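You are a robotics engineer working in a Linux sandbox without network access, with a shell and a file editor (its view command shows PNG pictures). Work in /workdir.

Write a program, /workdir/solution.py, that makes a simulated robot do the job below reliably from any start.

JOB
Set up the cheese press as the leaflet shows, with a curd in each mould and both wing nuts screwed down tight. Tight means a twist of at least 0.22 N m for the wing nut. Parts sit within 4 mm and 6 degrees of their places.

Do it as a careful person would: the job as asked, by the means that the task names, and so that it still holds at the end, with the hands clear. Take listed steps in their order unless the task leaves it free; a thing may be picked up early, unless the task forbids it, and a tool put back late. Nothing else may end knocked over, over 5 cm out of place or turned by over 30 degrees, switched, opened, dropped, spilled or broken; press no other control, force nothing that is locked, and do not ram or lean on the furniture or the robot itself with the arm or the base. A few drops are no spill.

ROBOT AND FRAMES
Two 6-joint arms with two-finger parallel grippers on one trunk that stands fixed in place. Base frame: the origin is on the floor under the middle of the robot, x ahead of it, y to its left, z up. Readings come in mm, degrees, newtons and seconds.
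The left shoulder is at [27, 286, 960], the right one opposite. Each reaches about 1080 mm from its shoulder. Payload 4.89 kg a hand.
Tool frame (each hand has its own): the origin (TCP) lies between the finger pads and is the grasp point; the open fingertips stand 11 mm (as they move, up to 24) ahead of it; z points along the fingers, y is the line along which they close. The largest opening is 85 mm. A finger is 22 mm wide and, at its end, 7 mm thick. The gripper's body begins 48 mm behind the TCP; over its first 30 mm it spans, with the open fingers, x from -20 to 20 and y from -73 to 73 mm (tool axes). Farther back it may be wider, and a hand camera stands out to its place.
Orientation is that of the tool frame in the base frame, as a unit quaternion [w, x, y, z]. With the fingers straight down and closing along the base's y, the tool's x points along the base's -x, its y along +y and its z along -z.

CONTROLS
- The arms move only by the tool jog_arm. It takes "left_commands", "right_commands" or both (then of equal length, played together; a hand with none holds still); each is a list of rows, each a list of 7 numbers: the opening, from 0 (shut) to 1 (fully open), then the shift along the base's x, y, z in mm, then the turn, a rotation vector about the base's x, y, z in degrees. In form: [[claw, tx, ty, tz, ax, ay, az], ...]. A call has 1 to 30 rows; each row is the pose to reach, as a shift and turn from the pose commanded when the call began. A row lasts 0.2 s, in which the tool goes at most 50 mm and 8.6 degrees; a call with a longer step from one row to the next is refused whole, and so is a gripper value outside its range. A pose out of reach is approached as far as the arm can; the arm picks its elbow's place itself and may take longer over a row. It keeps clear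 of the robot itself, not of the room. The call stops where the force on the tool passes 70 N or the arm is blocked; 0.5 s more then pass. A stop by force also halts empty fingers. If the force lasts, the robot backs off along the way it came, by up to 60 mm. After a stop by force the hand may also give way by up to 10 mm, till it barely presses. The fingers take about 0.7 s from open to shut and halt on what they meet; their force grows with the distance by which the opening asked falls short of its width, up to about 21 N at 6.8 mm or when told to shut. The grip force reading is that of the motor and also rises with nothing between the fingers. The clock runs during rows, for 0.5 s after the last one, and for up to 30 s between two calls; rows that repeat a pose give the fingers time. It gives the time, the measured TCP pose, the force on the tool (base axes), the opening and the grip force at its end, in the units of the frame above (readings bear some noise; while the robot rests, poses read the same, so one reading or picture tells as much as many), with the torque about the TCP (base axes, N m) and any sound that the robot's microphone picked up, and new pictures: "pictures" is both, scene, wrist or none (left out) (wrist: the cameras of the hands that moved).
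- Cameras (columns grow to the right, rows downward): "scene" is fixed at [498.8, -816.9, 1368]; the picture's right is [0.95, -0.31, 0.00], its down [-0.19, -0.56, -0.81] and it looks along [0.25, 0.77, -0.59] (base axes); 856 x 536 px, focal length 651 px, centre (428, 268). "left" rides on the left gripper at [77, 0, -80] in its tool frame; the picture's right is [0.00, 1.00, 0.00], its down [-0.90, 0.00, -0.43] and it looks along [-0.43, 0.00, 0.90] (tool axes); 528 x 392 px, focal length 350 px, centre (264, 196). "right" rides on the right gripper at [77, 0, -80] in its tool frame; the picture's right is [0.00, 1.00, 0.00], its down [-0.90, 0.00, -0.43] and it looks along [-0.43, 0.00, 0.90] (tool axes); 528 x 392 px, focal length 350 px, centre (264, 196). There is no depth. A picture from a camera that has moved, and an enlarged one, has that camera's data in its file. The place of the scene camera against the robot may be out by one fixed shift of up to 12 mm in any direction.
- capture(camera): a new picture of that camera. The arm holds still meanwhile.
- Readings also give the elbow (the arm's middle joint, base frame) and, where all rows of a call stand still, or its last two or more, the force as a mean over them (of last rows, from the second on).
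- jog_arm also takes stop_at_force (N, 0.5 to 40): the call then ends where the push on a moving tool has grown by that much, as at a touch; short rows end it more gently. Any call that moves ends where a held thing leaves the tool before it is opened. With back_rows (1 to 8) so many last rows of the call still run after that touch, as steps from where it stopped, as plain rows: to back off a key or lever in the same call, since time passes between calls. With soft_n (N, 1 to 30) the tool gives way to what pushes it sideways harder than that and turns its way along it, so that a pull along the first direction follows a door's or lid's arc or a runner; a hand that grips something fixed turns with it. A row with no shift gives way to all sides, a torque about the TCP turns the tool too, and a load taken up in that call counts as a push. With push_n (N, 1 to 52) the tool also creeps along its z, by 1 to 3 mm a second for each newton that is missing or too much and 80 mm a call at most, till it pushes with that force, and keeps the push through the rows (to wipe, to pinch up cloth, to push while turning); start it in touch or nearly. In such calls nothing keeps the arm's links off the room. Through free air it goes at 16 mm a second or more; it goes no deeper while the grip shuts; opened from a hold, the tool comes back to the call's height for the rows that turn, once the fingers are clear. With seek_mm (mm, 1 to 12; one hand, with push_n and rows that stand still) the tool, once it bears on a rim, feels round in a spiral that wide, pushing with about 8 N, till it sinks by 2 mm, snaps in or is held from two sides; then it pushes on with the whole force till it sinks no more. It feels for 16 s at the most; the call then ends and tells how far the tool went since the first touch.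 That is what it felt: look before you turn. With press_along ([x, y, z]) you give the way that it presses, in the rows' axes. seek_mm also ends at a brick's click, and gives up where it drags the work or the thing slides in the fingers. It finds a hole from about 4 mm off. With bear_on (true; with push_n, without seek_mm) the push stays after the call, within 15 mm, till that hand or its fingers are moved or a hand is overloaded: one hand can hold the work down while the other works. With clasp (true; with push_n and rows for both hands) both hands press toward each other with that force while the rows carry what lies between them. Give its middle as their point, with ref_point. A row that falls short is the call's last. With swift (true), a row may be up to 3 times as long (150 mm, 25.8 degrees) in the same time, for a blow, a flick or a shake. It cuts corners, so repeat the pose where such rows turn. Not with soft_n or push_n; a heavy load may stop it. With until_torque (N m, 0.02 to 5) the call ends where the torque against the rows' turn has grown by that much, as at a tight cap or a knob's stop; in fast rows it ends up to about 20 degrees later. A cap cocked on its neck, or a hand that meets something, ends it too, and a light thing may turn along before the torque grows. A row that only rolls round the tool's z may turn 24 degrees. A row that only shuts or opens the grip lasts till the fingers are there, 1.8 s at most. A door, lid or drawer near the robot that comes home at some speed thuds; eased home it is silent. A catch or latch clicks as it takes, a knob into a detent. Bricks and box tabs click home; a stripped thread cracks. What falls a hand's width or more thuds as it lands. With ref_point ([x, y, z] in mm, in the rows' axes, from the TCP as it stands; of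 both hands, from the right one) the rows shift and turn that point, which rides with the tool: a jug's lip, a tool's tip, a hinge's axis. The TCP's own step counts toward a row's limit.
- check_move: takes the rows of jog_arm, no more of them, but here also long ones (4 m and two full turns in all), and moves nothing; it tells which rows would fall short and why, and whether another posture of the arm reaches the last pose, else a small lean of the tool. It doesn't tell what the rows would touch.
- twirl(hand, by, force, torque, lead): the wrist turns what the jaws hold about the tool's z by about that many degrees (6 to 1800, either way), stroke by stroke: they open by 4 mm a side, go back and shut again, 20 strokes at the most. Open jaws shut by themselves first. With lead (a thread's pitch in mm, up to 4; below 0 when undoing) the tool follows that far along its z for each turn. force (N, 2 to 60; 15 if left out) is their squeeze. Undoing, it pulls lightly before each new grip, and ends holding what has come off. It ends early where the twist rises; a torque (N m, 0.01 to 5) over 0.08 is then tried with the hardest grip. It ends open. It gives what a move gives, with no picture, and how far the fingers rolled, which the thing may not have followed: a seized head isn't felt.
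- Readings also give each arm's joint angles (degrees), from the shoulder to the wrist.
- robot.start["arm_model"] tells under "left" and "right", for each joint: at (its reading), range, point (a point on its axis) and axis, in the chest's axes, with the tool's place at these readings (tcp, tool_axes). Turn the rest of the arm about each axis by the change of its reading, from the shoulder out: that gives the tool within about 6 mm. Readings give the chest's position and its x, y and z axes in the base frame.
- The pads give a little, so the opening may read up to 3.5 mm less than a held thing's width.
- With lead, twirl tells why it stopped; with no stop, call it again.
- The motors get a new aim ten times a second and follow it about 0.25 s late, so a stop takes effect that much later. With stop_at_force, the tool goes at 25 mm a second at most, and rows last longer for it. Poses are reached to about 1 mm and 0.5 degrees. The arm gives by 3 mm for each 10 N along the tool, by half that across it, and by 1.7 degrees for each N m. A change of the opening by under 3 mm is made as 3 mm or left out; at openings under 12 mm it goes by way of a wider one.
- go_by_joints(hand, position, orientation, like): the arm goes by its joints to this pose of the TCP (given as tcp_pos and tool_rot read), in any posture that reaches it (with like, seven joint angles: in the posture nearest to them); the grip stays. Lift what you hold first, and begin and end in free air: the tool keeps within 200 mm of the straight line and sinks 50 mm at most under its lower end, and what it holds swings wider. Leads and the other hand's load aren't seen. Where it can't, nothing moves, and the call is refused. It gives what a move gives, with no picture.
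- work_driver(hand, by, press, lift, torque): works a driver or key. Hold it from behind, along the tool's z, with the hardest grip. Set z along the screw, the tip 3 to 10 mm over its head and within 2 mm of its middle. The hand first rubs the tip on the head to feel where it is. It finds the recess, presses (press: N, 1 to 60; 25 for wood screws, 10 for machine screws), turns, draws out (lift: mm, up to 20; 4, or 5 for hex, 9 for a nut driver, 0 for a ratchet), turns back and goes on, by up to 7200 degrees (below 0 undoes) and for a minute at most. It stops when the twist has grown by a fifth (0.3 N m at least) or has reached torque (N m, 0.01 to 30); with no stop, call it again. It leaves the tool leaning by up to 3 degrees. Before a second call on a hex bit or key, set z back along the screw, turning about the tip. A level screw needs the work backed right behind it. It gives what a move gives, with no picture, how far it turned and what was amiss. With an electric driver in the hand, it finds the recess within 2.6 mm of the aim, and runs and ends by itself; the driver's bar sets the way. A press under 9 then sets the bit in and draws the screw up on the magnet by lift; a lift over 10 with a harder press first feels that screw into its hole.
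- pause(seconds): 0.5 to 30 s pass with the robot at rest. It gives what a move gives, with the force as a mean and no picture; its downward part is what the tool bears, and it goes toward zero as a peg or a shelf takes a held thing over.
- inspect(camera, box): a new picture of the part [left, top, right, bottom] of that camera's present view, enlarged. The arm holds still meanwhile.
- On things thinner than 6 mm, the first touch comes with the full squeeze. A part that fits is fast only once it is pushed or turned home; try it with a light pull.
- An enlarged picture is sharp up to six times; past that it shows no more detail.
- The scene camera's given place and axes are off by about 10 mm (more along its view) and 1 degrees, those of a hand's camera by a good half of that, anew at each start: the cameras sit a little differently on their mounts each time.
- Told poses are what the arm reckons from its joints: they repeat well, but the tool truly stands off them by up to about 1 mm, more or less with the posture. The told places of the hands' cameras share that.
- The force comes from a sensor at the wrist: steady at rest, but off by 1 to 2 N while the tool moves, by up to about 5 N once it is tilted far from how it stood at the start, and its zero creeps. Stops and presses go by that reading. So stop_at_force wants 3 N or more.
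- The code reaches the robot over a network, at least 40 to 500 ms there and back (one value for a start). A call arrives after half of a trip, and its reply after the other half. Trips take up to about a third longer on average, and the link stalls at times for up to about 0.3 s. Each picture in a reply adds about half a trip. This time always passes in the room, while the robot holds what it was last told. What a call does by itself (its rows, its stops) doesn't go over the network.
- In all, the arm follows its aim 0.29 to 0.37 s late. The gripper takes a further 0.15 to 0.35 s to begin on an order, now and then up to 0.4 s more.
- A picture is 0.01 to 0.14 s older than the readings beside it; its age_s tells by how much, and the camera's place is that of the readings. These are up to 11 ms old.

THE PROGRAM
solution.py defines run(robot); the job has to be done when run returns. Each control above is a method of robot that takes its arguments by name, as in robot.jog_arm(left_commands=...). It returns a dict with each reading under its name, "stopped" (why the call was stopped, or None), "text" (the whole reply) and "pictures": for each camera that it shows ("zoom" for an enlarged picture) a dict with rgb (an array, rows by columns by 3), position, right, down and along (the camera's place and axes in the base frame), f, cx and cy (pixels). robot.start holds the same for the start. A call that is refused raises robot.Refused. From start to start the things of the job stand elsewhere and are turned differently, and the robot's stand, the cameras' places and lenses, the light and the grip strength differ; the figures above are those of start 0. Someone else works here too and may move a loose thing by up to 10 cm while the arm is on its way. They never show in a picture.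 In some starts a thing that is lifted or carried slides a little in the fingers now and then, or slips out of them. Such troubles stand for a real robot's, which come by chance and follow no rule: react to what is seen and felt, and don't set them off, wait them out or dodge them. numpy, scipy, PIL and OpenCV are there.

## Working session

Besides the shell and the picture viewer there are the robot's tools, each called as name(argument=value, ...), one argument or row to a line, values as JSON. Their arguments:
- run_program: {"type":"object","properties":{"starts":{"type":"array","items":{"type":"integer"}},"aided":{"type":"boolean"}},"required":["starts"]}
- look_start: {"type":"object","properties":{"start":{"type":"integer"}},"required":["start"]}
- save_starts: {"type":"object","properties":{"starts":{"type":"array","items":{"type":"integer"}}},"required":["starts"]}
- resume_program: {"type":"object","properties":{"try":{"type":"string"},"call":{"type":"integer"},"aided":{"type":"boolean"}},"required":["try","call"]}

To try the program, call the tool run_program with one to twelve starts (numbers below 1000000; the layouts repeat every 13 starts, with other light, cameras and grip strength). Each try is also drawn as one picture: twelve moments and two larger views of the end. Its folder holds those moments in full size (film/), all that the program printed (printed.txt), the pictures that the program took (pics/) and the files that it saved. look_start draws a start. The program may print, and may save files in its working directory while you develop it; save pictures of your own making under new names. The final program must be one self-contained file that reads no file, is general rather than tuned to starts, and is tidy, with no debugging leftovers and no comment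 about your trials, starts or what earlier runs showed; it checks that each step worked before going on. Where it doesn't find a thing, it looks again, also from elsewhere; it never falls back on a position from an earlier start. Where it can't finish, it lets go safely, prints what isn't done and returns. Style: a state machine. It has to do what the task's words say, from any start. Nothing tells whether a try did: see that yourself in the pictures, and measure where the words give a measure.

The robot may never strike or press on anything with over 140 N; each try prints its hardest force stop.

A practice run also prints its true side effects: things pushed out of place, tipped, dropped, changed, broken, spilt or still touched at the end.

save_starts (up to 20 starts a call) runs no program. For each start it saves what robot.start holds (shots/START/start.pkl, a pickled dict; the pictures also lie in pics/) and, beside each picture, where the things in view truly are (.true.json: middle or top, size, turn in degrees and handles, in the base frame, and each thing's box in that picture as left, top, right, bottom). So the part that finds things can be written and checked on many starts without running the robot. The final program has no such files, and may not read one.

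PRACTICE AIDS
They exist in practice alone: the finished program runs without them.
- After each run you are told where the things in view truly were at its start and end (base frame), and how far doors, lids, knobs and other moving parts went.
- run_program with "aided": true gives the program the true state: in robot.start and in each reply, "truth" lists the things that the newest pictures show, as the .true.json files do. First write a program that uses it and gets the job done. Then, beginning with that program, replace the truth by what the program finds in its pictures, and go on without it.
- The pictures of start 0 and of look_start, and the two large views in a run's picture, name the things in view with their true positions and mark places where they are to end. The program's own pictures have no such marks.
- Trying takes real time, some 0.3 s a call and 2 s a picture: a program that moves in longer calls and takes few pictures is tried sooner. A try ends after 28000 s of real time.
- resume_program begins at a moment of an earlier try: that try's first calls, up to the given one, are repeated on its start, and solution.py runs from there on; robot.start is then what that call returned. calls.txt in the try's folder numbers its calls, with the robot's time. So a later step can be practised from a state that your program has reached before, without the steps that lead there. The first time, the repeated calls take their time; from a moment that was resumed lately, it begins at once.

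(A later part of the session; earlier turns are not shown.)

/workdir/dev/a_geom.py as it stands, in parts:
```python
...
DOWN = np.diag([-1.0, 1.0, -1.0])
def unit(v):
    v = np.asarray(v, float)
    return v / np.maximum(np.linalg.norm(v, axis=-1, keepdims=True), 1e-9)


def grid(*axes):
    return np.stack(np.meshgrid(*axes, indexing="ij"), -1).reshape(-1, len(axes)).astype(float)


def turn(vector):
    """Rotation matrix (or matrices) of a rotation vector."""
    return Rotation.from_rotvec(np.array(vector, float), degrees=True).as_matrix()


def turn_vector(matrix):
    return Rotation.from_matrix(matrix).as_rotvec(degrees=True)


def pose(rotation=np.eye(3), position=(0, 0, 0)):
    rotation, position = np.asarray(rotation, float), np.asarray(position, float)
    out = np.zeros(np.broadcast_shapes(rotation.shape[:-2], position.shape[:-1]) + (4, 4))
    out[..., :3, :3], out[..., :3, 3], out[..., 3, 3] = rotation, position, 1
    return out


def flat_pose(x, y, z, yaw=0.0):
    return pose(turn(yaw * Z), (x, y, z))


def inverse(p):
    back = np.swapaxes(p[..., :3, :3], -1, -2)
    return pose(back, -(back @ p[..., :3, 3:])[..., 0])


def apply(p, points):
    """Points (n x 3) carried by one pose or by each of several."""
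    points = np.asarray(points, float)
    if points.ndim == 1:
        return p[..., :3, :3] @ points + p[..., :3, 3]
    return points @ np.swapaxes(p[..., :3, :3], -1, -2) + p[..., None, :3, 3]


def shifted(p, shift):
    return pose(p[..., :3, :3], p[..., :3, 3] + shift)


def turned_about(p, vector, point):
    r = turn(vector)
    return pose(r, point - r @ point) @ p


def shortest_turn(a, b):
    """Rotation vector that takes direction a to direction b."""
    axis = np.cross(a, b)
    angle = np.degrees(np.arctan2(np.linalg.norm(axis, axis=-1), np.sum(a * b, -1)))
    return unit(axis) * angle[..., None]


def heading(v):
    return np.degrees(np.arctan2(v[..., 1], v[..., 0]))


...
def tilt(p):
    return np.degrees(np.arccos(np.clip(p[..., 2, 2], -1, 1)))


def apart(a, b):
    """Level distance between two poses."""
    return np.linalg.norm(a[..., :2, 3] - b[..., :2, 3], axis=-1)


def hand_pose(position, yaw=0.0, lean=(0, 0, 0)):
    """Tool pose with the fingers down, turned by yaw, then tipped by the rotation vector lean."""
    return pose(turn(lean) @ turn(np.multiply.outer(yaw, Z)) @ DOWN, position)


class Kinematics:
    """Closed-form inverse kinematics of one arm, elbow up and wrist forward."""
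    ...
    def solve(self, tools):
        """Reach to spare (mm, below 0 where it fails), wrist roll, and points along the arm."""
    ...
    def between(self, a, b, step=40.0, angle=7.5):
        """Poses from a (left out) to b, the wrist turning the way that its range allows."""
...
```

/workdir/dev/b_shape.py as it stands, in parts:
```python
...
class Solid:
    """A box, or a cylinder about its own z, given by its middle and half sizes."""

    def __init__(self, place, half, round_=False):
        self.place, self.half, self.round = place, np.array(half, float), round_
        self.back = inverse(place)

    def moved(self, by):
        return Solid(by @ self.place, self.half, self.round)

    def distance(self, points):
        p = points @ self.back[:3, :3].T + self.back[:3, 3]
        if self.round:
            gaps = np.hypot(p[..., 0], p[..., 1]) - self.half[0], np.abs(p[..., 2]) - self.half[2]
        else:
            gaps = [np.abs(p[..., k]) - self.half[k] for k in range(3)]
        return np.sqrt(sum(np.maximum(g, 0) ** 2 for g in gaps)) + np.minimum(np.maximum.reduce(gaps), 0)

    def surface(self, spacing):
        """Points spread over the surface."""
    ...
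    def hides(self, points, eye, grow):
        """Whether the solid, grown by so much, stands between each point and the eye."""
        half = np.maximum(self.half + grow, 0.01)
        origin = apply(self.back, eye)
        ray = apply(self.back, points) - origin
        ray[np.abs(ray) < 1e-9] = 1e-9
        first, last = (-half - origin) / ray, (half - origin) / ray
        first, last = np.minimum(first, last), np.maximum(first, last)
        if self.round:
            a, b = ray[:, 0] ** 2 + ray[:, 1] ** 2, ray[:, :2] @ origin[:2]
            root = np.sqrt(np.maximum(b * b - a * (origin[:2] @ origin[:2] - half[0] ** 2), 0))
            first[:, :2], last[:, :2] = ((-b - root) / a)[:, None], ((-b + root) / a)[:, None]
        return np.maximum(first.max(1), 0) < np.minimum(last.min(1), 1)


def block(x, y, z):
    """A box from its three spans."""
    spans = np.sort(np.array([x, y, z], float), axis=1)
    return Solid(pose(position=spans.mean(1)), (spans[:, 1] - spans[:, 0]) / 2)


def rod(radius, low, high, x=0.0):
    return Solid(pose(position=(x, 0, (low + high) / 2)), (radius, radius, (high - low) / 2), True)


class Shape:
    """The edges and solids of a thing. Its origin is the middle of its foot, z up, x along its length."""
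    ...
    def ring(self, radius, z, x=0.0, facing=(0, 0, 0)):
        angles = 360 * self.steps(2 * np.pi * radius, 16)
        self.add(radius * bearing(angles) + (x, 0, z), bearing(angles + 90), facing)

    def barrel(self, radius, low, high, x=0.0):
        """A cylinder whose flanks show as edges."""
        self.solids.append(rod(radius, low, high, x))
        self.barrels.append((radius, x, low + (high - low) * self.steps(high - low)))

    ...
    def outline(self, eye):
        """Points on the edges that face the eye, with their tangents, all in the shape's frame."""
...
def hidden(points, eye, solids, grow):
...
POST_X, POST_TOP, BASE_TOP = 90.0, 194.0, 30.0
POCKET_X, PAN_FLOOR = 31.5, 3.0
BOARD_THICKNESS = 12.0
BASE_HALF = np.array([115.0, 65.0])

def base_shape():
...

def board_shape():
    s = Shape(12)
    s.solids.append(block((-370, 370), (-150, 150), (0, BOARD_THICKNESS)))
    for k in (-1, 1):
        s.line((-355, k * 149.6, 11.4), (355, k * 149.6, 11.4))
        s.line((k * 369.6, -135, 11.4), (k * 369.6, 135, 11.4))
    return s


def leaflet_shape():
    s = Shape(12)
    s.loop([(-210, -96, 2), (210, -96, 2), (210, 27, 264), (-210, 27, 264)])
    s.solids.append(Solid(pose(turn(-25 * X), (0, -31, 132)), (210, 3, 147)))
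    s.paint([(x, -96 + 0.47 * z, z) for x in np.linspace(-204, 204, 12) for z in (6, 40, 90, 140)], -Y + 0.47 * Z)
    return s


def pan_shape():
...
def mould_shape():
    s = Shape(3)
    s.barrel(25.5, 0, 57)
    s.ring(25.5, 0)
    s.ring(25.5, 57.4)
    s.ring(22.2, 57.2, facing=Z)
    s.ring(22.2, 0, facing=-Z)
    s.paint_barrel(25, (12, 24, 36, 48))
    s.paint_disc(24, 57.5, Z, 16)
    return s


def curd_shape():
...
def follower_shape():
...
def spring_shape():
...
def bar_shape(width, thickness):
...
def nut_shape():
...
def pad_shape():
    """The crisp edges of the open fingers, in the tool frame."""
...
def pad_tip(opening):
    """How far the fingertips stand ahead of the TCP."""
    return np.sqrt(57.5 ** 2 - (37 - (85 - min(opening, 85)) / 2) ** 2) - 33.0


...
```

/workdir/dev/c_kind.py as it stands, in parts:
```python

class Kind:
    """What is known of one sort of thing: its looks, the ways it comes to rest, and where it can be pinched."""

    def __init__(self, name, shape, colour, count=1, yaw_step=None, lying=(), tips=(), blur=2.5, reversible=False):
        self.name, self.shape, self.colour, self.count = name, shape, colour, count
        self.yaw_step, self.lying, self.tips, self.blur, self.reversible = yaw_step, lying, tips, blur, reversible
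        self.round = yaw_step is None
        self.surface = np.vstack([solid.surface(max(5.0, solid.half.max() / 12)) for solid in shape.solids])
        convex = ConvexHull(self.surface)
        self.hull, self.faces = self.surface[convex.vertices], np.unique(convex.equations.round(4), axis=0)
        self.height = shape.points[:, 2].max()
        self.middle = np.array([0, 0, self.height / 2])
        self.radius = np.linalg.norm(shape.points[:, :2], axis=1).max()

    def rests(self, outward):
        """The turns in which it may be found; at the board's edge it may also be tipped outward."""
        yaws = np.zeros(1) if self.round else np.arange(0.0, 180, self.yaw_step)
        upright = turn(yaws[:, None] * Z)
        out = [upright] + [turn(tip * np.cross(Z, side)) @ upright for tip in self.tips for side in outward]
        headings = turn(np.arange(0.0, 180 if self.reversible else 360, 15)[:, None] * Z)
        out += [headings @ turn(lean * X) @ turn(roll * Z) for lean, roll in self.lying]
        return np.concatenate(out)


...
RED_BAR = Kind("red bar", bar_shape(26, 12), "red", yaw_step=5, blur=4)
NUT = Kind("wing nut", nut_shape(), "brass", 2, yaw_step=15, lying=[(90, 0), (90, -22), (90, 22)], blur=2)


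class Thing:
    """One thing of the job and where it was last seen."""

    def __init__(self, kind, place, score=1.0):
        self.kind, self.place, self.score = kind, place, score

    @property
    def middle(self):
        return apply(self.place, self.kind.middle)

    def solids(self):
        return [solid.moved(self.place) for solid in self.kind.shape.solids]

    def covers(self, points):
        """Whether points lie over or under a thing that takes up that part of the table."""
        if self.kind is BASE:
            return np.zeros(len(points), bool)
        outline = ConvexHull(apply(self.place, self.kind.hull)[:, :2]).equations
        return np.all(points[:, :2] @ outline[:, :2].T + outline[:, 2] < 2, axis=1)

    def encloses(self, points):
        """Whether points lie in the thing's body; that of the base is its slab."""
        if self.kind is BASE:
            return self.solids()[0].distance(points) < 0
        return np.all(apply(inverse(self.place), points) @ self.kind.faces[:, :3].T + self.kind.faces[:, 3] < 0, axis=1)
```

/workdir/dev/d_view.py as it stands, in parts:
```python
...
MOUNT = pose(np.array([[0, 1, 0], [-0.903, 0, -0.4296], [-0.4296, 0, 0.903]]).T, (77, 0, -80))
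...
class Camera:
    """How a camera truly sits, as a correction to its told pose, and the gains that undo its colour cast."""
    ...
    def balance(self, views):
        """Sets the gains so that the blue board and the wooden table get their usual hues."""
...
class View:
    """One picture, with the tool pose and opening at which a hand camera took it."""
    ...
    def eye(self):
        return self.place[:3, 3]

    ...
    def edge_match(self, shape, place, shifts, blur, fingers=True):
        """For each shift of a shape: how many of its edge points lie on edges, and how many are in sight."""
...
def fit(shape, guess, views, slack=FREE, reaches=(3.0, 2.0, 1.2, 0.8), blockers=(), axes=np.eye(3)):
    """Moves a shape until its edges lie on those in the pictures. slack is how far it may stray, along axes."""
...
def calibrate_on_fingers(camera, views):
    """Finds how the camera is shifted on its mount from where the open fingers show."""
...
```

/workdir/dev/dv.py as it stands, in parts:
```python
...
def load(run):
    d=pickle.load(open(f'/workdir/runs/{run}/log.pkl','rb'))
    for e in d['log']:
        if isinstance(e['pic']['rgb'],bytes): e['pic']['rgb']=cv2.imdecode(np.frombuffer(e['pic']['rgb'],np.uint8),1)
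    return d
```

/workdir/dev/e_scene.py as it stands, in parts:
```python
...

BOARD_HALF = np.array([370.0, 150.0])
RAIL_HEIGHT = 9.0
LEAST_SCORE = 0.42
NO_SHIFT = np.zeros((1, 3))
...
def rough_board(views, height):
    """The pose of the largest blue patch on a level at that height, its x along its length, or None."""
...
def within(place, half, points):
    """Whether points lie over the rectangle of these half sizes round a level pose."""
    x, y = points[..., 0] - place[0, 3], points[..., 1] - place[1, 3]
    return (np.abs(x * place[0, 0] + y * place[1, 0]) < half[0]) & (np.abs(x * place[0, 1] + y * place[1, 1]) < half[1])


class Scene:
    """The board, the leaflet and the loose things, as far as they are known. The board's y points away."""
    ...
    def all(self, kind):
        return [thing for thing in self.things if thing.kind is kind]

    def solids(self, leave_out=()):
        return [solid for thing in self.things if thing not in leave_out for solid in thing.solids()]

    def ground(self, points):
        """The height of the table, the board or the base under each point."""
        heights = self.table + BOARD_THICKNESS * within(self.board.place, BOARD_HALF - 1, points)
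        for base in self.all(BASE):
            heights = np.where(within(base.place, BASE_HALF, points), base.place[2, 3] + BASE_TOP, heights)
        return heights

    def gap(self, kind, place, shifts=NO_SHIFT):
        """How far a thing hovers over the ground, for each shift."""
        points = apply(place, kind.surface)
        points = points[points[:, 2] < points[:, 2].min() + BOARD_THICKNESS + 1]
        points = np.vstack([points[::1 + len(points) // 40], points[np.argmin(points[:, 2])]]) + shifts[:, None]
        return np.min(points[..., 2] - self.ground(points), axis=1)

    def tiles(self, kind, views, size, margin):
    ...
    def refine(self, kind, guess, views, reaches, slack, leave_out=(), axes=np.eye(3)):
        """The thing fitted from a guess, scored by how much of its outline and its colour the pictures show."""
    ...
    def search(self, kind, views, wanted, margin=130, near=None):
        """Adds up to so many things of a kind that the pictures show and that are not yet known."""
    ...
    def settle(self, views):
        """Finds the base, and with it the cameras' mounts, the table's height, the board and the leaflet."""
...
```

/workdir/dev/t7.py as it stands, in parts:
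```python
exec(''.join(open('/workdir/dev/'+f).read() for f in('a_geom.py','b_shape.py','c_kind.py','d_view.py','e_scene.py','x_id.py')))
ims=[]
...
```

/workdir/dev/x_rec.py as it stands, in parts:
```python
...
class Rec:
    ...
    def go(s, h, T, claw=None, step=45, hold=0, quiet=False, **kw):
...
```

View /tmp/m.png

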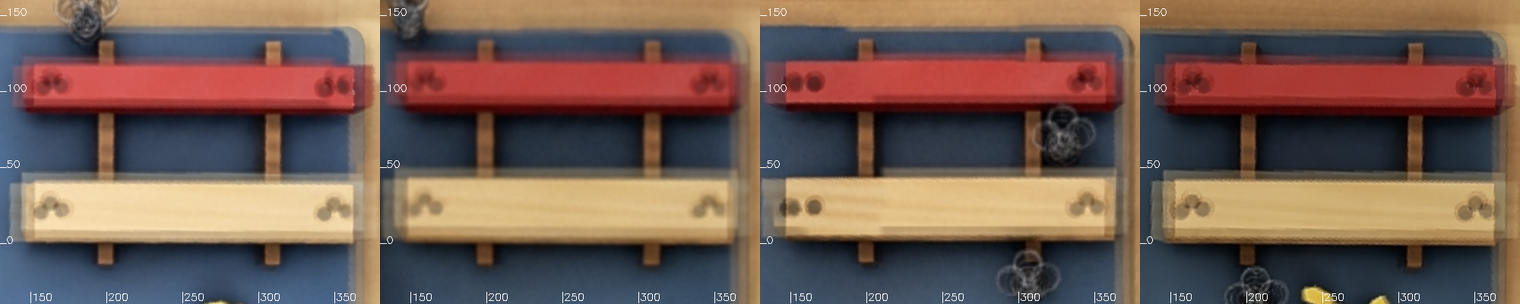

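```bash
cd /workdir/dev; python - <<'E'
s=open('b_shape.py').read()
s=s.replace('''    """A box, or a cylinder about its own z, given by its middle and half sizes."""

    def __init__(self, place, half, round_=False):
        self.place, self.half, self.round = place, np.array(half, float), round_
        self.back = inverse(place)

    def moved(self, by):
        return Solid(by @ self.place, self.half, self.round)
''','''    """A box given by its middle and half sizes or, with a bore (which may be 0), a tube about its own z."""

    def __init__(self, place, half, bore=None):
        self.place, self.half, self.bore, self.round = place, np.array(half, float), bore, bore is not None
        self.back = inverse(place)

    def moved(self, by):
        return Solid(by @ self.place, self.half, self.bore)
''')
s=s.replace('''        return np.maximum(first.max(1), 0) < np.minimum(last.min(1), 1)
''','''        first, last = np.maximum(first.max(1), 0), np.minimum(last.min(1), 1)
        if not self.bore:
            return first < last
        widest = np.maximum(*(np.hypot(*(origin[:2] + t[:, None] * ray[:, :2]).T) for t in (first, last)))
        return (first < last) & (widest > self.bore - grow)
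''')
s=s.replace('''def rod(radius, low, high, x=0.0):
    return Solid(pose(position=(x, 0, (low + high) / 2)), (radius, radius, (high - low) / 2), True)''','''def rod(radius, low, high, x=0.0, bore=0.0):
    return Solid(pose(position=(x, 0, (low + high) / 2)), (radius, radius, (high - low) / 2), bore)''')
s=s.replace('''    def barrel(self, radius, low, high, x=0.0):
        """A cylinder whose flanks show as edges."""
        self.solids.append(rod(radius, low, high, x))''','''    def barrel(self, radius, low, high, x=0.0, bore=0.0):
        """A cylinder whose flanks show as edges."""
        self.solids.append(rod(radius, low, high, x, bore))''')
s=s.replace("    s.barrel(25.5, 0, 57)\n","    s.barrel(25.5, 0, 57, bore=22.2)\n")
s=s.replace('''    s.solids.append(block((-370, 370), (-150, 150), (0, BOARD_THICKNESS)))
''','''    s.solids += [block((x - 5, x + 5), (-15, 135), (BOARD_THICKNESS, BOARD_THICKNESS + RAIL_HEIGHT)) for x in (200, 310)]
''').replace("BOARD_THICKNESS = 12.0\n","BOARD_THICKNESS, RAIL_HEIGHT = 12.0, 9.0\nBOARD_HALF = np.array([370.0, 150.0])\n")
s=s.replace('''def board_shape():''','''def post_shape():
    """The upper end of a post, its origin under it at the foot of the base."""
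    s = Shape(1.5)
    s.ring(3.05, POST_TOP)
    s.barrel(4.1, 150, POST_TOP - 1)
    return s


def board_shape():''')
s+='''

def hand_balls(opening, width=None):
    """Balls (x, y, z, radius with a margin) that cover the hand in the tool frame, down to where its tips shut on width."""
    tip, gap, side = pad_tip(opening if width is None else width), opening / 2, 44 + opening / 8
    finger = [(x, gap + 3.75, tip - z, 4.5) for x in (-7.3, -2.4, 2.4, 7.3) for z in (3.75, 10, 17, 25, 34)]
    finger += [(x, gap + y, tip, 0.8) for x in (-11, 11) for y in (0, 7.5)]
    finger += [(x, gap + 8, tip - z, 7) for x in (-3, 3) for z in (13, 23, 33)]
    finger += [(x, gap + y, tip - 50, 15) for x in (-5, 5) for y in (8, 20)]
    finger += [(0, y, z, 25) for y in (side / 3, side * 2 / 3, side) for z in (-68, -90)]
    body = [(0, 0, -68, 23)] + [(0, 0, z, 44) for z in (-130, -160, -195)]
    body += [(x, 0, z, 20) for x, z in ((80, -90), (96, -97), (92, -108), (70, -112), (52, -124), (-47, -100), (-47, -116))]
    return np.array(finger + [(x, -y, z, r) for x, y, z, r in finger] + body, float)
'''
open('b_shape.py','w').write(s)

s=open('c_kind.py').read()
a=s.index('class Kind'); b=s.index('class Thing')
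s=s[:a]+'''class Pinch:
    """A place where a thing can be gripped: the point between the pads, the width there, how far the fingertips may
    pass that point, the leans about the closing line, and the turns of that line about the thing's z."""

    def __init__(self, point, width, depths, leans=(0,), yaws=(0,), cost=0.0):
        self.point, self.width = np.array(point, float), width
        options = grid(depths, leans, yaws)
        rotations = turn(options[:, 2:] * Z) @ turn(options[:, 1:2] * Y) @ DOWN
        self.tools = pose(rotations, self.point - (pad_tip(width) - options[:, :1]) * rotations[:, :, 2])
        self.costs = cost + (max(depths) - options[:, 0]) / 3


def both_ways(low, high):
    leans = np.arange(low, high + 1, 10.0)
    return np.unique(np.r_[leans, -leans])


class Kind:
    """What is known of one sort of thing: its looks, the ways it comes to rest, and where it can be gripped."""

    def __init__(self, name, shape, colour, count=1, pinches=(), yaw_step=None, lying=(), tips=(), blur=2.5,
                 reversible=False):
        self.name, self.shape, self.colour, self.count, self.pinches = name, shape, colour, count, pinches
        self.yaw_step, self.lying, self.tips, self.blur, self.reversible = yaw_step, lying, tips, blur, reversible
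        self.round = yaw_step is None
        self.spins = pose(turn(np.arange(0.0, 360, 15 if self.round else 180)[:, None] * Z))
        self.surface = np.vstack([solid.surface(max(5.0, solid.half.max() / 12)) for solid in shape.solids])
        convex = ConvexHull(self.surface)
        self.hull, self.faces = self.surface[convex.vertices], np.unique(convex.equations.round(4), axis=0)
        self.height = shape.points[:, 2].max()
        self.middle = np.array([0, 0, self.height / 2])
        self.radius = np.linalg.norm(shape.points[:, :2], axis=1).max()

    def rests(self, outward):
        """The turns in which it may be found; at the board's edge it may also be tipped outward."""
        yaws = np.zeros(1) if self.round else np.arange(0.0, 180, self.yaw_step)
        upright = turn(yaws[:, None] * Z)
        out = [upright] + [turn(tip * np.cross(Z, side)) @ upright for tip in self.tips for side in outward]
        headings = turn(np.arange(0.0, 180 if self.reversible else 360, 15)[:, None] * Z)
        out += [headings @ turn(lean * X) @ turn(roll * Z) for lean, roll in self.lying]
        return np.concatenate(out)

    def balls(self, place):
        """Small balls that cover it at a place."""
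        points = self.surface[np.unique(np.round(self.surface / max(8.0, self.radius / 9)), axis=0, return_index=True)[1]]
        return np.c_[apply(place, points), np.full(len(points), 2.0)]


PADS = pad_shape()
BOARD = Kind("board", board_shape(), "blue", yaw_step=2)
LEAFLET = Kind("leaflet", leaflet_shape(), "white", yaw_step=2, blur=5)
POST = Kind("post", post_shape(), "steel")
BASE = Kind("base", base_shape(), "wood", 1, [Pinch((POST_X, 0, 178), 8, [21], yaws=(90, 270))], yaw_step=6, blur=5)
PAN = Kind("pan", pan_shape(), "white", 1,
           [Pinch((0, 0, 9.5), 9.6, (4.5, 3, 1.5, 0), both_ways(0, 40), [90]), Pinch((0, 0, 9), 59, (6, 3), cost=3)],
           yaw_step=7.5, tips=(10, 20), blur=3)
MOULD = Kind("mould", mould_shape(), "white", 2,
             [Pinch((0, 0, 46), 51, [10], both_ways(0, 30)), Pinch((0, 0, 32), 51, [9], both_ways(40, 140))],
             lying=[(90, 0)], tips=[20], reversible=True)
CURD = Kind("curd", curd_shape(), "cream", 2,
            [Pinch((0, 0, 41), 42, [7], both_ways(0, 20)), Pinch((0, 0, 26), 42, [8], both_ways(30, 140))],
            lying=[(90, 0)], tips=[20], reversible=True)
FOLLOWER = Kind("follower", follower_shape(), "wood", 2,
                [Pinch((0, 0, 29), 22, (9, 6), both_ways(0, 90)), Pinch((0, 0, 6.5), 43, (5, 3), both_ways(50, 180), cost=2)],
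                tips=(18, 30), blur=2)
WOODEN_BAR = Kind("wooden bar", bar_shape(36, 14), "wood", 1, [Pinch((-24, 0, 7), 36, (7, 4))], yaw_step=5, blur=4)
SPRING = Kind("spring", spring_shape(), "steel", 2,
              [Pinch((0, 0, 20), 19.4, (9, 5), both_ways(0, 30)), Pinch((0, 0, 16), 19.4, (6, 4, 2.5), both_ways(40, 140))],
              lying=[(90, 0)], blur=2, reversible=True)
RED_BAR = Kind("red bar", bar_shape(26, 12), "red", 1, [Pinch((-24, 0, 6), 26, (7, 4))], yaw_step=5, blur=4)
NUT = Kind("wing nut", nut_shape(), "brass", 2,
           [Pinch((0, 0, 18), 42, [6], both_ways(0, 20), [90]), Pinch((0, 0, 17), 42, (7.5, 6, 4.5, 3), both_ways(50, 180), [90])],
           yaw_step=15, lying=[(90, 0), (90, -22), (90, 22)], blur=2)


'''+s[b:]
open('c_kind.py','w').write(s)
s=open('e_scene.py').read()
s=s.replace('BOARD_HALF = np.array([370.0, 150.0])\nRAIL_HEIGHT = 9.0\n','')
s=s.replace('''        return [solid for thing in self.things if thing not in leave_out for solid in thing.solids()]
''','''        return [solid for thing in self.things if thing not in leave_out for solid in thing.solids()]

    def obstacles(self, leave_out=()):
        """All that a hand has to keep clear of."""
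        table = block((-2000, 2000), (-2000, 2000), (-500, 0))
        slab = block(BOARD_HALF[0] * np.array([-1, 1]), BOARD_HALF[1] * np.array([-1, 1]), (0, BOARD_THICKNESS))
        return [table.moved(self.board.place), slab.moved(self.board.place)] + self.board.solids() + self.solids(leave_out)
''')
open('e_scene.py','w').write(s)
E
cat > f_plan.py <<'E'


# ---------------------------------------------------------------- planning

LINK_RADIUS = 68.0
BACK_OFF = 45.0


class Trouble(Exception):
    """A step did not work out."""


def lean_of(tools):
    return 180 - tilt(tools)


def backed(tools, by):
    return shifted(tools, -by * tools[..., :3, 2])


def clearance(arm, tools, balls, solids):
    """For each tool pose, the least gap between the solids and the balls and links that ride with it, up to 40."""
    centres = np.concatenate([apply(tools, balls[:, :3]), arm.kinematics.solve(tools)[2]], axis=1)
    radii = np.r_[balls[:, 3], np.full(centres.shape[1] - len(balls), LINK_RADIUS)]
    out = np.full(len(tools), 40.0)
    for solid in solids:
        near = solid.distance(tools[:, :3, 3])[:, None] - np.linalg.norm(centres[:1] - tools[0, :3, 3], axis=2) - radii
        some = near.min(0) < 40
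        if some.any():
            out = np.minimum(out, np.min(solid.distance(centres[:, some]) - radii[some], axis=1))
    return out


def rate(arm, tools, others, balls, solids):
    """What it costs to have the hand at each of the tools, inf where it can't be there or at the poses in others."""
    spare = np.min([arm.kinematics.spare(t) for t in [tools] + others], axis=0)
    gap = np.where(spare > 4, 40.0, -1.0)
    for poses in [tools] + others:
        left = gap > 0
        if left.any():
            gap[left] = np.minimum(gap[left], clearance(arm, poses[left], balls, solids))
    return np.where(gap > 0, np.maximum(30 - spare, 0) / 15 + np.maximum(6 - gap, 0) / 6, np.inf)


class Grasp:
    """One way to take a thing: the tool pose, the thing's pose in the tool frame, and the fingers' openings."""

    def __init__(self, arm, tool, held, width, opening, cost, family):
        self.arm, self.tool, self.held, self.width = arm, tool, held, width
        self.opening, self.cost, self.family = opening, cost, family

    @property
    def balls(self):
        return hand_balls(self.opening, self.width)


def grasps(scene, arm, thing):
    """The cheapest feasible grasp of each family; grasps of one family differ only by the thing's symmetry."""
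    others, own, best = scene.obstacles([thing]), thing.solids(), {}
    for number, pinch in enumerate(thing.kind.pinches):
        spin, option, askew = grid(range(len(thing.kind.spins)), range(len(pinch.tools)), (0, -6, 6, -12, 12)).T
        spun, option = thing.kind.spins[spin.astype(int)], option.astype(int)
        local = spun @ pinch.tools[option]
        point = pose(position=apply(inverse(pinch.tools[option]), pinch.point))
        tools = thing.place @ local @ point @ pose(turn(askew[:, None] * X)) @ inverse(point)
        costs = pinch.costs[option] + lean_of(tools) / 25 + np.abs(askew) / 3 + np.abs(tools[:, 2, 1]) * 3
        likely = np.nonzero((lean_of(tools) < 66) & (np.abs(tools[:, 2, 1]) < 0.55))[0]
        for room, extra in ((7.0, 0.0), (3.5, 1.5)) if len(likely) else ():
            opening, some = pinch.width + 2 * room, tools[likely]
            balls, way_in = hand_balls(opening, pinch.width), [backed(some, d) for d in (15, 30, BACK_OFF)]
            total = costs[likely] + extra + rate(arm, some, way_in + [shifted(some, 40 * Z), shifted(way_in[2], 50 * Z)], balls, others)
            for k in np.argsort(total)[:np.isfinite(total).sum()]:
                family = number, option[likely[k]]
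                if (family not in best or total[k] < best[family].cost) and clearance(arm, some[k:k + 1], balls, own)[0] > 0:
                    best[family] = Grasp(arm, some[k], inverse(local[likely[k]]), pinch.width, opening, total[k], family)
    return sorted(best.values(), key=lambda grasp: grasp.cost)


def best_placing(scene, grasp, thing, goals, costs=0.0, rise=25.0, floor=-np.inf, most_lean=66.0):
    """The cheapest of the goals for a held thing, as cost and tool pose; the fingertips stay above floor."""
    tools = goals @ inverse(grasp.held)
    lowest = apply(tools, grasp.balls[:, :3])[..., 2].min(1)
    tools = shifted(tools, np.outer(np.maximum(floor - lowest, 0), Z))
    likely = lean_of(tools) < most_lean
    if not likely.any():
        return np.inf, None
    tools, costs = tools[likely], np.broadcast_to(costs, len(goals))[likely]
    ways = [shifted(tools, h * Z) for h in (rise / 2, rise + 5)] + [backed(tools, d) for d in (20, BACK_OFF)]
    total = costs + lean_of(tools) / 20 + rate(grasp.arm, tools, ways, grasp.balls, scene.obstacles([thing]))
    return total.min(), tools[np.argmin(total)]


def free_spots(scene, arms, thing, reserved):
    """A few places on the board with room round them, with their costs."""
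    kind = thing.kind
    xs, ys = (np.arange(-half, half + 1, 15.0) for half in BOARD_HALF - min(kind.radius, 40) - 12)
    spots = apply(scene.board.place, grid(xs, ys, [BOARD_THICKNESS]))
    room = np.min([solid.distance(spots + h * Z) for h in (5, 25)
                   for solid in scene.solids([thing]) + scene.board.solids() + reserved], axis=0) - kind.radius
    reach = np.min([arm.kinematics.spare(arm.facing(spots + 100 * Z)) for arm in arms], axis=0)
    costs = np.maximum(70 - room, 0) / 15 + np.linalg.norm(spots - thing.middle, axis=1) / 150 + np.maximum(60 - reach, 0) / 20
    costs[(room < 12) | (reach < 0)] = np.inf
    chosen = []
    while len(chosen) < 6 and np.isfinite(costs.min()):
        chosen.append((spots[np.argmin(costs)], costs.min()))
        costs[np.linalg.norm(spots - chosen[-1][0], axis=1) < 40] = np.inf
    return chosen


def best_setting_down(scene, grasp, thing, spots):
    """Where to put a held thing on the board: upright or nearly so if that can be done, else lying."""
    kind, closing = thing.kind, grasp.held[1, :3] * (1, 1, 0)
    pitches = [(0, 0.0)] + [(s * p, p / 8) for p in (8, 16, 24) for s in (-1, 1) if kind.lying or p < 10]
    pitches += [(s * lean, 12.0) for lean, roll in kind.lying[:1] for s in (-1, 1)]
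    goals, costs = [], []
    for pitch, pitch_cost in pitches:
        rotations = turn(np.arange(0.0, 360, 20)[:, None] * Z) @ turn(pitch * unit(closing))
        lift = -np.min(kind.hull @ rotations[0, 2])
        for spot, spot_cost in spots:
            goals.append(pose(rotations, spot + lift * Z - (rotations @ kind.middle) * (1, 1, 0)))
            costs.append(spot_cost + pitch_cost + rotations[:, :, 2] @ unit(spot - grasp.arm.kinematics.root))
    if not goals:
        return np.inf, None
    return best_placing(scene, grasp, thing, np.concatenate(goals), np.concatenate(costs))


def route(scene, arm, goal, balls, leave_out=(), step=35.0):
    """Tool poses that lead to goal, rising no higher than what lies on the way demands."""
    line = np.concatenate([arm.tool[None], arm.kinematics.between(arm.tool, goal, 20)])
    lifts = np.arange(0.0, max(scene.table + 380 - line[:, 2, 3].min(), 60), 15)
    ladder = shifted(np.repeat(line[:, None], len(lifts), 1), lifts[:, None] * Z).reshape(-1, 4, 4)
    for _ in range(3):
        short = np.maximum(3 - arm.kinematics.spare(ladder), 0) * (ladder[:, 0, 3] > 500)
        ladder = shifted(ladder, -short[:, None] * unit((ladder[:, :3, 3] - arm.kinematics.root) * (1, 1, 0)))
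    tight = clearance(arm, ladder, balls, scene.obstacles(leave_out)).reshape(len(line), -1) < 8
    needed = np.where(tight.any(1), len(lifts) - np.argmax(tight[:, ::-1], axis=1), 0)
    if needed.max() == len(lifts):
        raise Trouble("no way to get the hand there")
    heights = ndimage.maximum_filter1d(np.where(needed > 0, line[:, 2, 3] + lifts[needed], 0), 3, mode="nearest")
    heights = np.minimum(np.maximum.accumulate(heights), np.maximum.accumulate(heights[::-1])[::-1])
    rungs = np.clip(np.ceil((heights - line[:, 2, 3] - 0.01) / 15), 0, len(lifts) - 1).astype(int)
    ladder = ladder.reshape(len(line), -1, 4, 4)
    corners = [ladder[0, :rungs[0]], ladder[np.arange(len(line)), rungs], ladder[-1, :rungs[-1]][::-1], goal[None]]
    return thinned(arm, np.concatenate(corners), step)


def thinned(arm, poses, step):
    """The same way in rows that the arm accepts: short steps are merged where it runs straight, long ones split."""
    rows, last = [], poses[0]
    for k in range(1, len(poses)):
        ahead = poses[min(k + 1, len(poses) - 1)]
        legs = poses[k, :3, 3] - last[:3, 3], ahead[:3, 3] - poses[k, :3, 3]
        swing = np.linalg.norm(turn_vector(ahead[:3, :3] @ last[:3, :3].T))
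        if k == len(poses) - 1 or np.linalg.norm(sum(legs)) > step or swing > 7.5 or unit(legs[0]) @ unit(legs[1]) < 0.9:
            rows.append(arm.kinematics.between(last, poses[k], step, 8.0))
            last = poses[k]
    return np.concatenate(rows)


def viewpoint(scene, arm, target, distance, unlike=()):
    """A tool pose from which the camera sees the target, from another side than the directions in unlike."""
    yaw, lean, extra = grid(np.arange(0, 360, 20), (0, 10, 20, 30), (0, 50, 100)).T
    outward = unit((target - arm.kinematics.root) * (1, 1, 0))
    tools = hand_pose((0, 0, 0), yaw, lean[:, None] * np.cross(outward, Z))
    sight = tools[:, :3, :3] @ MOUNT[:3, 2]
    tools = shifted(tools, target - apply(tools, MOUNT[:3, 3]) - (distance + extra[:, None]) * sight)
    balls = hand_balls(85) + (0, 0, 0, 15)
    swing = np.abs(arm.kinematics.solve(tools)[1] - arm.kinematics.solve(arm.tool)[1])
    costs = rate(arm, tools, [], balls, scene.obstacles()) + lean / 30 + extra / 50 + swing / 120
    for other in unlike:
        costs += np.maximum(45 - np.degrees(np.arccos(np.clip(sight @ other, -1, 1))), 0) / 6
    for k in np.argsort(costs)[:min(np.isfinite(costs).sum(), 30)]:
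        front = target - 45 * sight[k]
        costs[k] += 4 * hidden(front[None], apply(tools[k], MOUNT[:3, 3]), scene.solids(), 5.0)[0]
    return costs.min(), tools[np.argmin(costs)]


def base_sites(scene, post_arm, pocket_arm):
    """Poses for the base, its present one first, and for each the cost: inf where the arms can't work on it."""
    x, y, yaw = grid(np.arange(-160, 161, 10), np.arange(-120, 61, 10), np.arange(-60, 61, 15)).T
    places = scene.board.place @ pose(turn(yaw[:, None] * Z), np.c_[x, y, np.full(len(x), BOARD_THICKNESS)])
    base = scene.all(BASE)[0]
    places = np.concatenate([base.place[None], places])
    reach = lambda arm, x, z: np.min([arm.kinematics.spare(arm.facing(apply(places, (k * x, 0, z)))) for k in (-1, 1)], axis=0)
    posts, pockets = reach(post_arm, POST_X, POST_TOP + 50), reach(pocket_arm, POCKET_X, 150)
    corners = apply(inverse(scene.board.place) @ places, grid(BASE_HALF[0] * np.array([-1, 1]), BASE_HALF[1] * np.array([-1, 1]), [0]))
    overhang = np.maximum(np.abs(corners[..., :2]) - BOARD_HALF, 0).max((1, 2))
    costs = np.maximum(40 - posts, 0) / 10 + np.maximum(25 - pockets, 0) / 15 + overhang / 10 + apart(places, base.place) / 150
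    return places, np.where((posts > 8) & (pockets > -25) & (overhang < 35), costs, np.inf)


def gaps_to_base(places, points):
    """For each pose of the base, the least level gap between its slab and the points."""
    beyond = np.abs(apply(inverse(places), points)[..., :2]) - BASE_HALF
    return np.linalg.norm(np.maximum(beyond, 0), axis=2).min(1)
E
cat > g_arm.py <<'E'


# ---------------------------------------------------------------- an arm

FULL_OPENING = 85.0


class Arm:
    """One arm with its gripper and camera."""

    def __init__(self, robot, side):
        self.robot, self.side, self.sign = robot, side, 1 if side == "left" else -1
        self.kinematics, self.camera = Kinematics(robot.start, side), Camera()
        self.home = hand_pose(self.kinematics.root + (360, self.sign * 10, 130))
        self.asked = FULL_OPENING
        self.lens = robot.start["pictures"][side]
        self.note(robot.start)

    def note(self, reply):
        w, x, y, z = reply[self.side + "_tool_rot"]
        self.tool = pose(Rotation.from_quat([x, y, z, w]).as_matrix(), reply[self.side + "_tcp_pos"])
        self.width = reply[self.side + "_width"]
        self.force, self.torque = np.array(reply[self.side + "_ft_force"]), np.array(reply[self.side + "_wrist_torque"])

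    def facing(self, points):
        """Upright tool poses at the points, with the wrist in the middle of its range."""
        return hand_pose(points, heading(points - self.kinematics.root))

    def play(self, poses, **options):
        """Moves through the poses. Returns why that ended early, or None."""
        for first in range(0, len(poses), 30):
            part = poses[first:first + 30]
            rows = np.c_[np.full(len(part), self.asked / FULL_OPENING), part[:, :3, 3] - self.tool[:3, 3],
                         turn_vector(part[:, :3, :3] @ self.tool[:3, :3].T)]
            reply = self.robot.jog_arm(**{self.side + "_commands": rows.round(3).tolist()}, **options)
            self.note(reply)
            if reply["stopped"]:
                return reply["stopped"]
        return None

    def miss(self, goal):
        """How far the tool is from a pose, a degree counting as 2 mm."""
        return np.linalg.norm(np.r_[goal[:3, 3] - self.tool[:3, 3], 2 * turn_vector(goal[:3, :3] @ self.tool[:3, :3].T)])

    def follow(self, poses):
        """Moves through free air and makes sure that the tool arrives."""
        goal = poses[-1]
        stopped = self.play(np.concatenate([poses, goal[None]]))
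        if not stopped and self.miss(goal) > 2.5:
            stopped = self.play(self.kinematics.between(self.tool, goal, 10))
        if stopped or self.miss(goal) > 8:
            raise Trouble(f"the {self.side} hand did not arrive ({stopped})")

    def move(self, goal, step=15.0):
        self.follow(self.kinematics.between(self.tool, goal, step))

    def feel(self, goal, force, slow=5.0):
        """Moves straight to goal, the last stretch slowly, until it meets that force. Returns the way left, or None."""
        way = goal[:3, 3] - self.tool[:3, 3]
        near = shifted(goal, -unit(way) * min(slow, np.linalg.norm(way)))
        poses = np.concatenate([self.kinematics.between(self.tool, near, 4.5), self.kinematics.between(near, goal, 1.2)])
        if self.play(poses, stop_at_force=force):
            return float((goal[:3, 3] - self.tool[:3, 3]) @ unit(way))
        return None

    def set_fingers(self, opening):
        self.asked = float(np.clip(opening, 0, FULL_OPENING))
        self.play(self.tool[None])

    def look(self):
        return View(self.robot.capture(camera=self.side)["pictures"][self.side], self.camera, self.width)

    def zoom(self, points, border=12.0):
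        """An enlarged picture that holds the points."""
        local = apply(inverse(self.tool @ MOUNT @ self.camera.fix), points)
        depth, middle = np.maximum(local[:, 2:], 20), np.array([self.lens["cx"], self.lens["cy"]])
        pixels, pad = middle + self.lens["f"] * local[:, :2] / depth, self.lens["f"] * border / depth
        low, high = np.clip((pixels - pad).min(0), 0, 2 * middle - 60), np.clip((pixels + pad).max(0), 60, 2 * middle)
        box = np.r_[low, np.maximum(high, low + 40)]
        reply = self.robot.inspect(camera=self.side, box=[int(round(v)) for v in box])
        return View(reply["pictures"]["zoom"], self.camera, self.width)
E
cat > h_job.py <<'E'


# ---------------------------------------------------------------- the job

LIKELY_HEIGHT = 742.0
CLOSE_REACHES = (3.0, 2.0, 1.3, 0.8, 0.6)
TIGHT = 0.32
PITCH = 1.25


class Seat:
    """A place in the press: its kind of part, x and height on the base, and how far the part sinks past the rim."""

    def __init__(self, kind, x, z, depth, most_lean):
        self.kind, self.x, self.z, self.depth, self.most_lean = kind, x, z, depth, most_lean
        self.thing = None


def seats_in_order():
    pockets, posts = (-POCKET_X, POCKET_X), (-POST_X, POST_X)
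    return ([Seat(PAN, 0, 30, 4, 42)] + [Seat(MOULD, x, 33, 14, 22) for x in pockets]
            + [Seat(CURD, x, 33, 58, 22) for x in pockets] + [Seat(FOLLOWER, x, 81, 10, 32) for x in pockets]
            + [Seat(WOODEN_BAR, 0, 119, 75, 15)] + [Seat(SPRING, x, 133, 61, 22) for x in posts]
            + [Seat(RED_BAR, 0, 163, 31, 15)] + [Seat(NUT, x, 182, 12, 22) for x in posts])


class Job:
    """The state machine. Each state is a method that returns the next one."""

    def __init__(self, robot):
        self.robot, self.arms = robot, [Arm(robot, "left"), Arm(robot, "right")]
        self.scene, self.seats = None, seats_in_order()
        self.thing = self.seat = self.site = self.grasp = self.sight = None
        self.handlings, self.troubles, self.searches, self.tight = 0, 0, 0, []

    def run(self):
        state = self.survey
        while state:
            try:
                state = state()
            except (Trouble, self.robot.Refused) as trouble:
                print("Trouble:", trouble)
                self.troubles += 1
                state = self.recover if self.troubles < 30 else None

    @property
    def base(self):
        return self.scene.all(BASE)[0]

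    def placed(self):
        return [seat.thing for seat in self.seats if seat.thing]

    def loose(self, kind):
        return [thing for thing in self.scene.all(kind) if thing not in self.placed()]

    def nearest_arm(self, things):
        middle = np.mean([thing.middle for thing in things], axis=0)
        return min(self.arms, key=lambda arm: np.linalg.norm(middle - arm.kinematics.root))

    # -------------------------------------------------------------- moving and looking

    def travel(self, arm, goal, opening=None):
        """Takes a hand to a pose, with what it holds, after the other one has got out of the way."""
        for other in self.arms:
            if other is not arm and other.miss(other.home) > 20:
                other.follow(route(self.scene, other, other.home, hand_balls(other.width), step=45))
        if self.grasp:
            balls = np.vstack([hand_balls(self.grasp.width), self.thing.kind.balls(self.grasp.held)])
            arm.follow(route(self.scene, arm, goal, balls, [self.thing], 25))
        else:
            arm.asked = FULL_OPENING if opening is None else opening
            arm.follow(route(self.scene, arm, goal, hand_balls(max(arm.asked, arm.width)), step=45))

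    def overview(self, arm, target, yaw, lean=0.0):
        """A picture of the target from high above, the hand leaning outward as far as its reach demands."""
        outward = np.cross(unit((target - arm.kinematics.root) * (1, 1, 0)), Z)
        tools = hand_pose((0, 0, 0), yaw, np.arange(lean, 45, 3)[:, None] * outward)
        cameras = tools @ MOUNT
        tools = shifted(tools, target - cameras[:, :3, 3] - 400 * cameras[:, :3, 2])
        tools[:, 2, 3] = np.maximum(tools[:, 2, 3], target[2] + 270)
        goal = tools[np.argmax(np.minimum(arm.kinematics.spare(tools), 10))]
        if self.scene:
            self.travel(arm, goal)
        else:
            arm.move(goal, 45)
        return arm.look()

    def sweep(self, turn_by=0.0):
        """Pictures of the whole board and what is round it."""
        views = []
        for arm in sorted(self.arms, key=lambda arm: -arm.miss(arm.home)):
            for x, y, yaw, lean in ((270, -40, 0, 0), (290, 60, -80, 10), (40, 90, -85, 15), (20, -30, 0, 0), (60, 20, 65, 10),
                                    (270, 50, 80, 10)):
                target = apply(self.scene.board.place, (-arm.sign * x, y, BOARD_THICKNESS))
                views.append(self.overview(arm, target, arm.sign * yaw + turn_by, lean))
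        return views

    def close_look(self, thing, unlike=()):
        """Brings the better placed camera before a thing. Returns its arm."""
        options = [(*viewpoint(self.scene, arm, thing.middle, 270, unlike), arm) for arm in self.arms]
        near = self.nearest_arm([thing])
        cost, tool, arm = min(options, key=lambda o: o[0] + 2 * (o[2] is not near) + 1.5 * (o[2].miss(o[2].home) < 20))
        if not np.isfinite(cost):
            raise Trouble(f"no view of the {thing.kind.name}")
        self.travel(arm, tool)
        return arm

    def measure(self, thing, views, slack=None, reaches=CLOSE_REACHES):
        """Fits a known thing anew. Returns how far it has moved, or inf where it doesn't show."""
        if slack is None:
            slack = (6, 6, 0.7, 0.1, 0.1, 8) if tilt(thing.place) < 1 else (6, 6, 2, 4, 4, 8)
        seen = self.scene.refine(thing.kind, thing.place, views, reaches, slack, [thing])
        if seen.score < LEAST_SCORE:
            return np.inf
        moved = np.linalg.norm(seen.middle - thing.middle)
        thing.place = seen.place
        return moved

    def check_others(self, view):
        """Forgets loose things that are gone from where the picture should plainly show them."""
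        for thing in list(self.scene.things):
            if thing.kind not in (BASE, LEAFLET) and thing not in self.placed():
                shape, blockers = thing.kind.shape, self.scene.solids([thing])
                unhidden = len(shape.outline(apply(inverse(thing.place), view.eye))[0])
                if len(view.outline(shape, thing.place, blockers)[0]) > 0.8 * unhidden:
                    seen = self.scene.refine(thing.kind, thing.place, [view], (3, 2, 1.5), (4, 4, 1, 2, 2, 5), [thing])
                    if seen.score < 0.3:
                        self.scene.things.remove(thing)
                        self.lost.append(thing)

    # -------------------------------------------------------------- states

    def survey(self):
        """Finds the board and the base, calibrates the hand cameras, and finds the parts."""
        views, self.lost = [], []
        for arm in self.arms:
            own = [self.overview(arm, np.array([790, arm.sign * 260, LIKELY_HEIGHT]), arm.sign * yaw) for yaw in (-30, 30)]
            arm.camera.balance(own)
            views += own
            if arm is self.arms[0]:
                arm.move(arm.home, 45)
        board = rough_board(views, LIKELY_HEIGHT)
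        if board is None:
            raise Trouble("the board is not in sight")
        self.scene = Scene(board)
        views += self.sweep()
        for arm in self.arms:
            own = [view for view in views if view.camera is arm.camera]
            arm.camera.balance(own)
            calibrate_on_fingers(arm.camera, own)
        self.scene.board.place = rough_board(views, LIKELY_HEIGHT)
        if not self.scene.settle(views):
            self.scene = None
            raise Trouble("the base is not in sight")
        self.find_missing(views)
        return self.choose

    def find_missing(self, views, near=None, kinds=PARTS):
        for kind in kinds:
            for margin in (0, 130) if kind is WOODEN_BAR else (130,):
                wanted = kind.count - len(self.scene.all(kind))
                for thing in self.scene.search(kind, views, wanted, margin, near) if wanted else ():
                    self.scene.set_top_outward(thing)

    def seek(self):
        """Looks for what is missing: first round where it was, then all over, each time from elsewhere."""
        while self.lost:
            thing = self.lost.pop()
            spot = np.r_[thing.middle[:2], self.scene.table + BOARD_THICKNESS]
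            arm = self.nearest_arm([thing])
            views = [self.overview(arm, spot, heading(spot - arm.kinematics.root) + yaw) for yaw in (-75, 0, 75)]
            self.find_missing(views, spot, [thing.kind])
        if any(len(self.scene.all(kind)) < kind.count for kind in PARTS):
            self.searches += 1
            self.find_missing(self.sweep((0, 30, -30)[self.searches % 3]))
        return self.choose

    def choose(self):
        """Picks the next thing to move: the base and what is in its way, then the parts in the leaflet's order."""
        self.thing = self.seat = self.site = None
        missing = any(len(self.scene.all(kind)) < kind.count for kind in PARTS)
        if self.lost or (missing and self.searches < 3):
            return self.seek
        if self.handlings > 45:
            return self.finish
        empty = [seat for seat in self.seats if not seat.thing]
        if len(empty) == len(self.seats):
            self.thing = self.plan_site()
            if self.thing:
                return self.locate
        if not empty:
            return self.screw_down
        if not self.loose(empty[0].kind):
            return self.finish
        arm = self.nearest_arm(self.loose(empty[0].kind))
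        self.seat = max((seat for seat in empty if seat.kind is empty[0].kind),
                        key=lambda seat: np.linalg.norm(apply(self.base.place, (seat.x, 0, 0)) - arm.kinematics.root))
        self.thing = min(self.loose(self.seat.kind), key=lambda t: tilt(t.place) + np.linalg.norm(t.middle - self.base.middle) / 10)
        return self.locate

    def plan_site(self):
        """Chooses where the base is to stand. Returns what has to be moved for that, or None."""
        loose = [thing for thing in self.scene.things if thing.kind in PARTS]
        post_arm, pocket_arm = (self.nearest_arm(self.scene.all(kind) or loose) for kind in (NUT, MOULD))
        places, costs = base_sites(self.scene, post_arm, pocket_arm)
        if np.isfinite(costs[0]):
            return None
        places, costs = places[np.isfinite(costs)], costs[np.isfinite(costs)]
        gaps = np.array([gaps_to_base(places, apply(thing.place, thing.kind.balls(np.eye(4))[:, :3])) for thing in loose])
        costs += np.sum(np.maximum(45 - gaps, 0) / 15 + 20 * (gaps < 10), axis=0)
        costs += 100 * (gaps_to_base(places, apply(self.scene.board.place, BOARD.surface)) < 10)
        best = np.argmin(costs)
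        self.site = places[best]
        return loose[np.argmin(gaps[:, best])] if gaps[:, best].min() < 10 else self.base

    def locate(self):
        """Takes a close look at the thing, and a second one if it doesn't stand level."""
        thing = self.thing
        arm = self.close_look(thing)
        self.check_others(arm.look())
        if self.lost:
            return self.choose
        self.sight = [arm.zoom(apply(thing.place, thing.kind.hull))]
        if tilt(thing.place) > 1:
            arm = self.close_look(thing, [self.sight[0].place[:3, 2]])
            self.sight.append(arm.zoom(apply(thing.place, thing.kind.hull)))
        if self.measure(thing, self.sight) > 8:
            return self.forget
        self.scene.level(thing)
        return self.take

    def forget(self):
        """The thing is not where it was thought to be."""
        print(f"The {self.thing.kind.name} is not where it was.")
        if self.thing.kind is BASE:
            self.scene = None
            return self.survey
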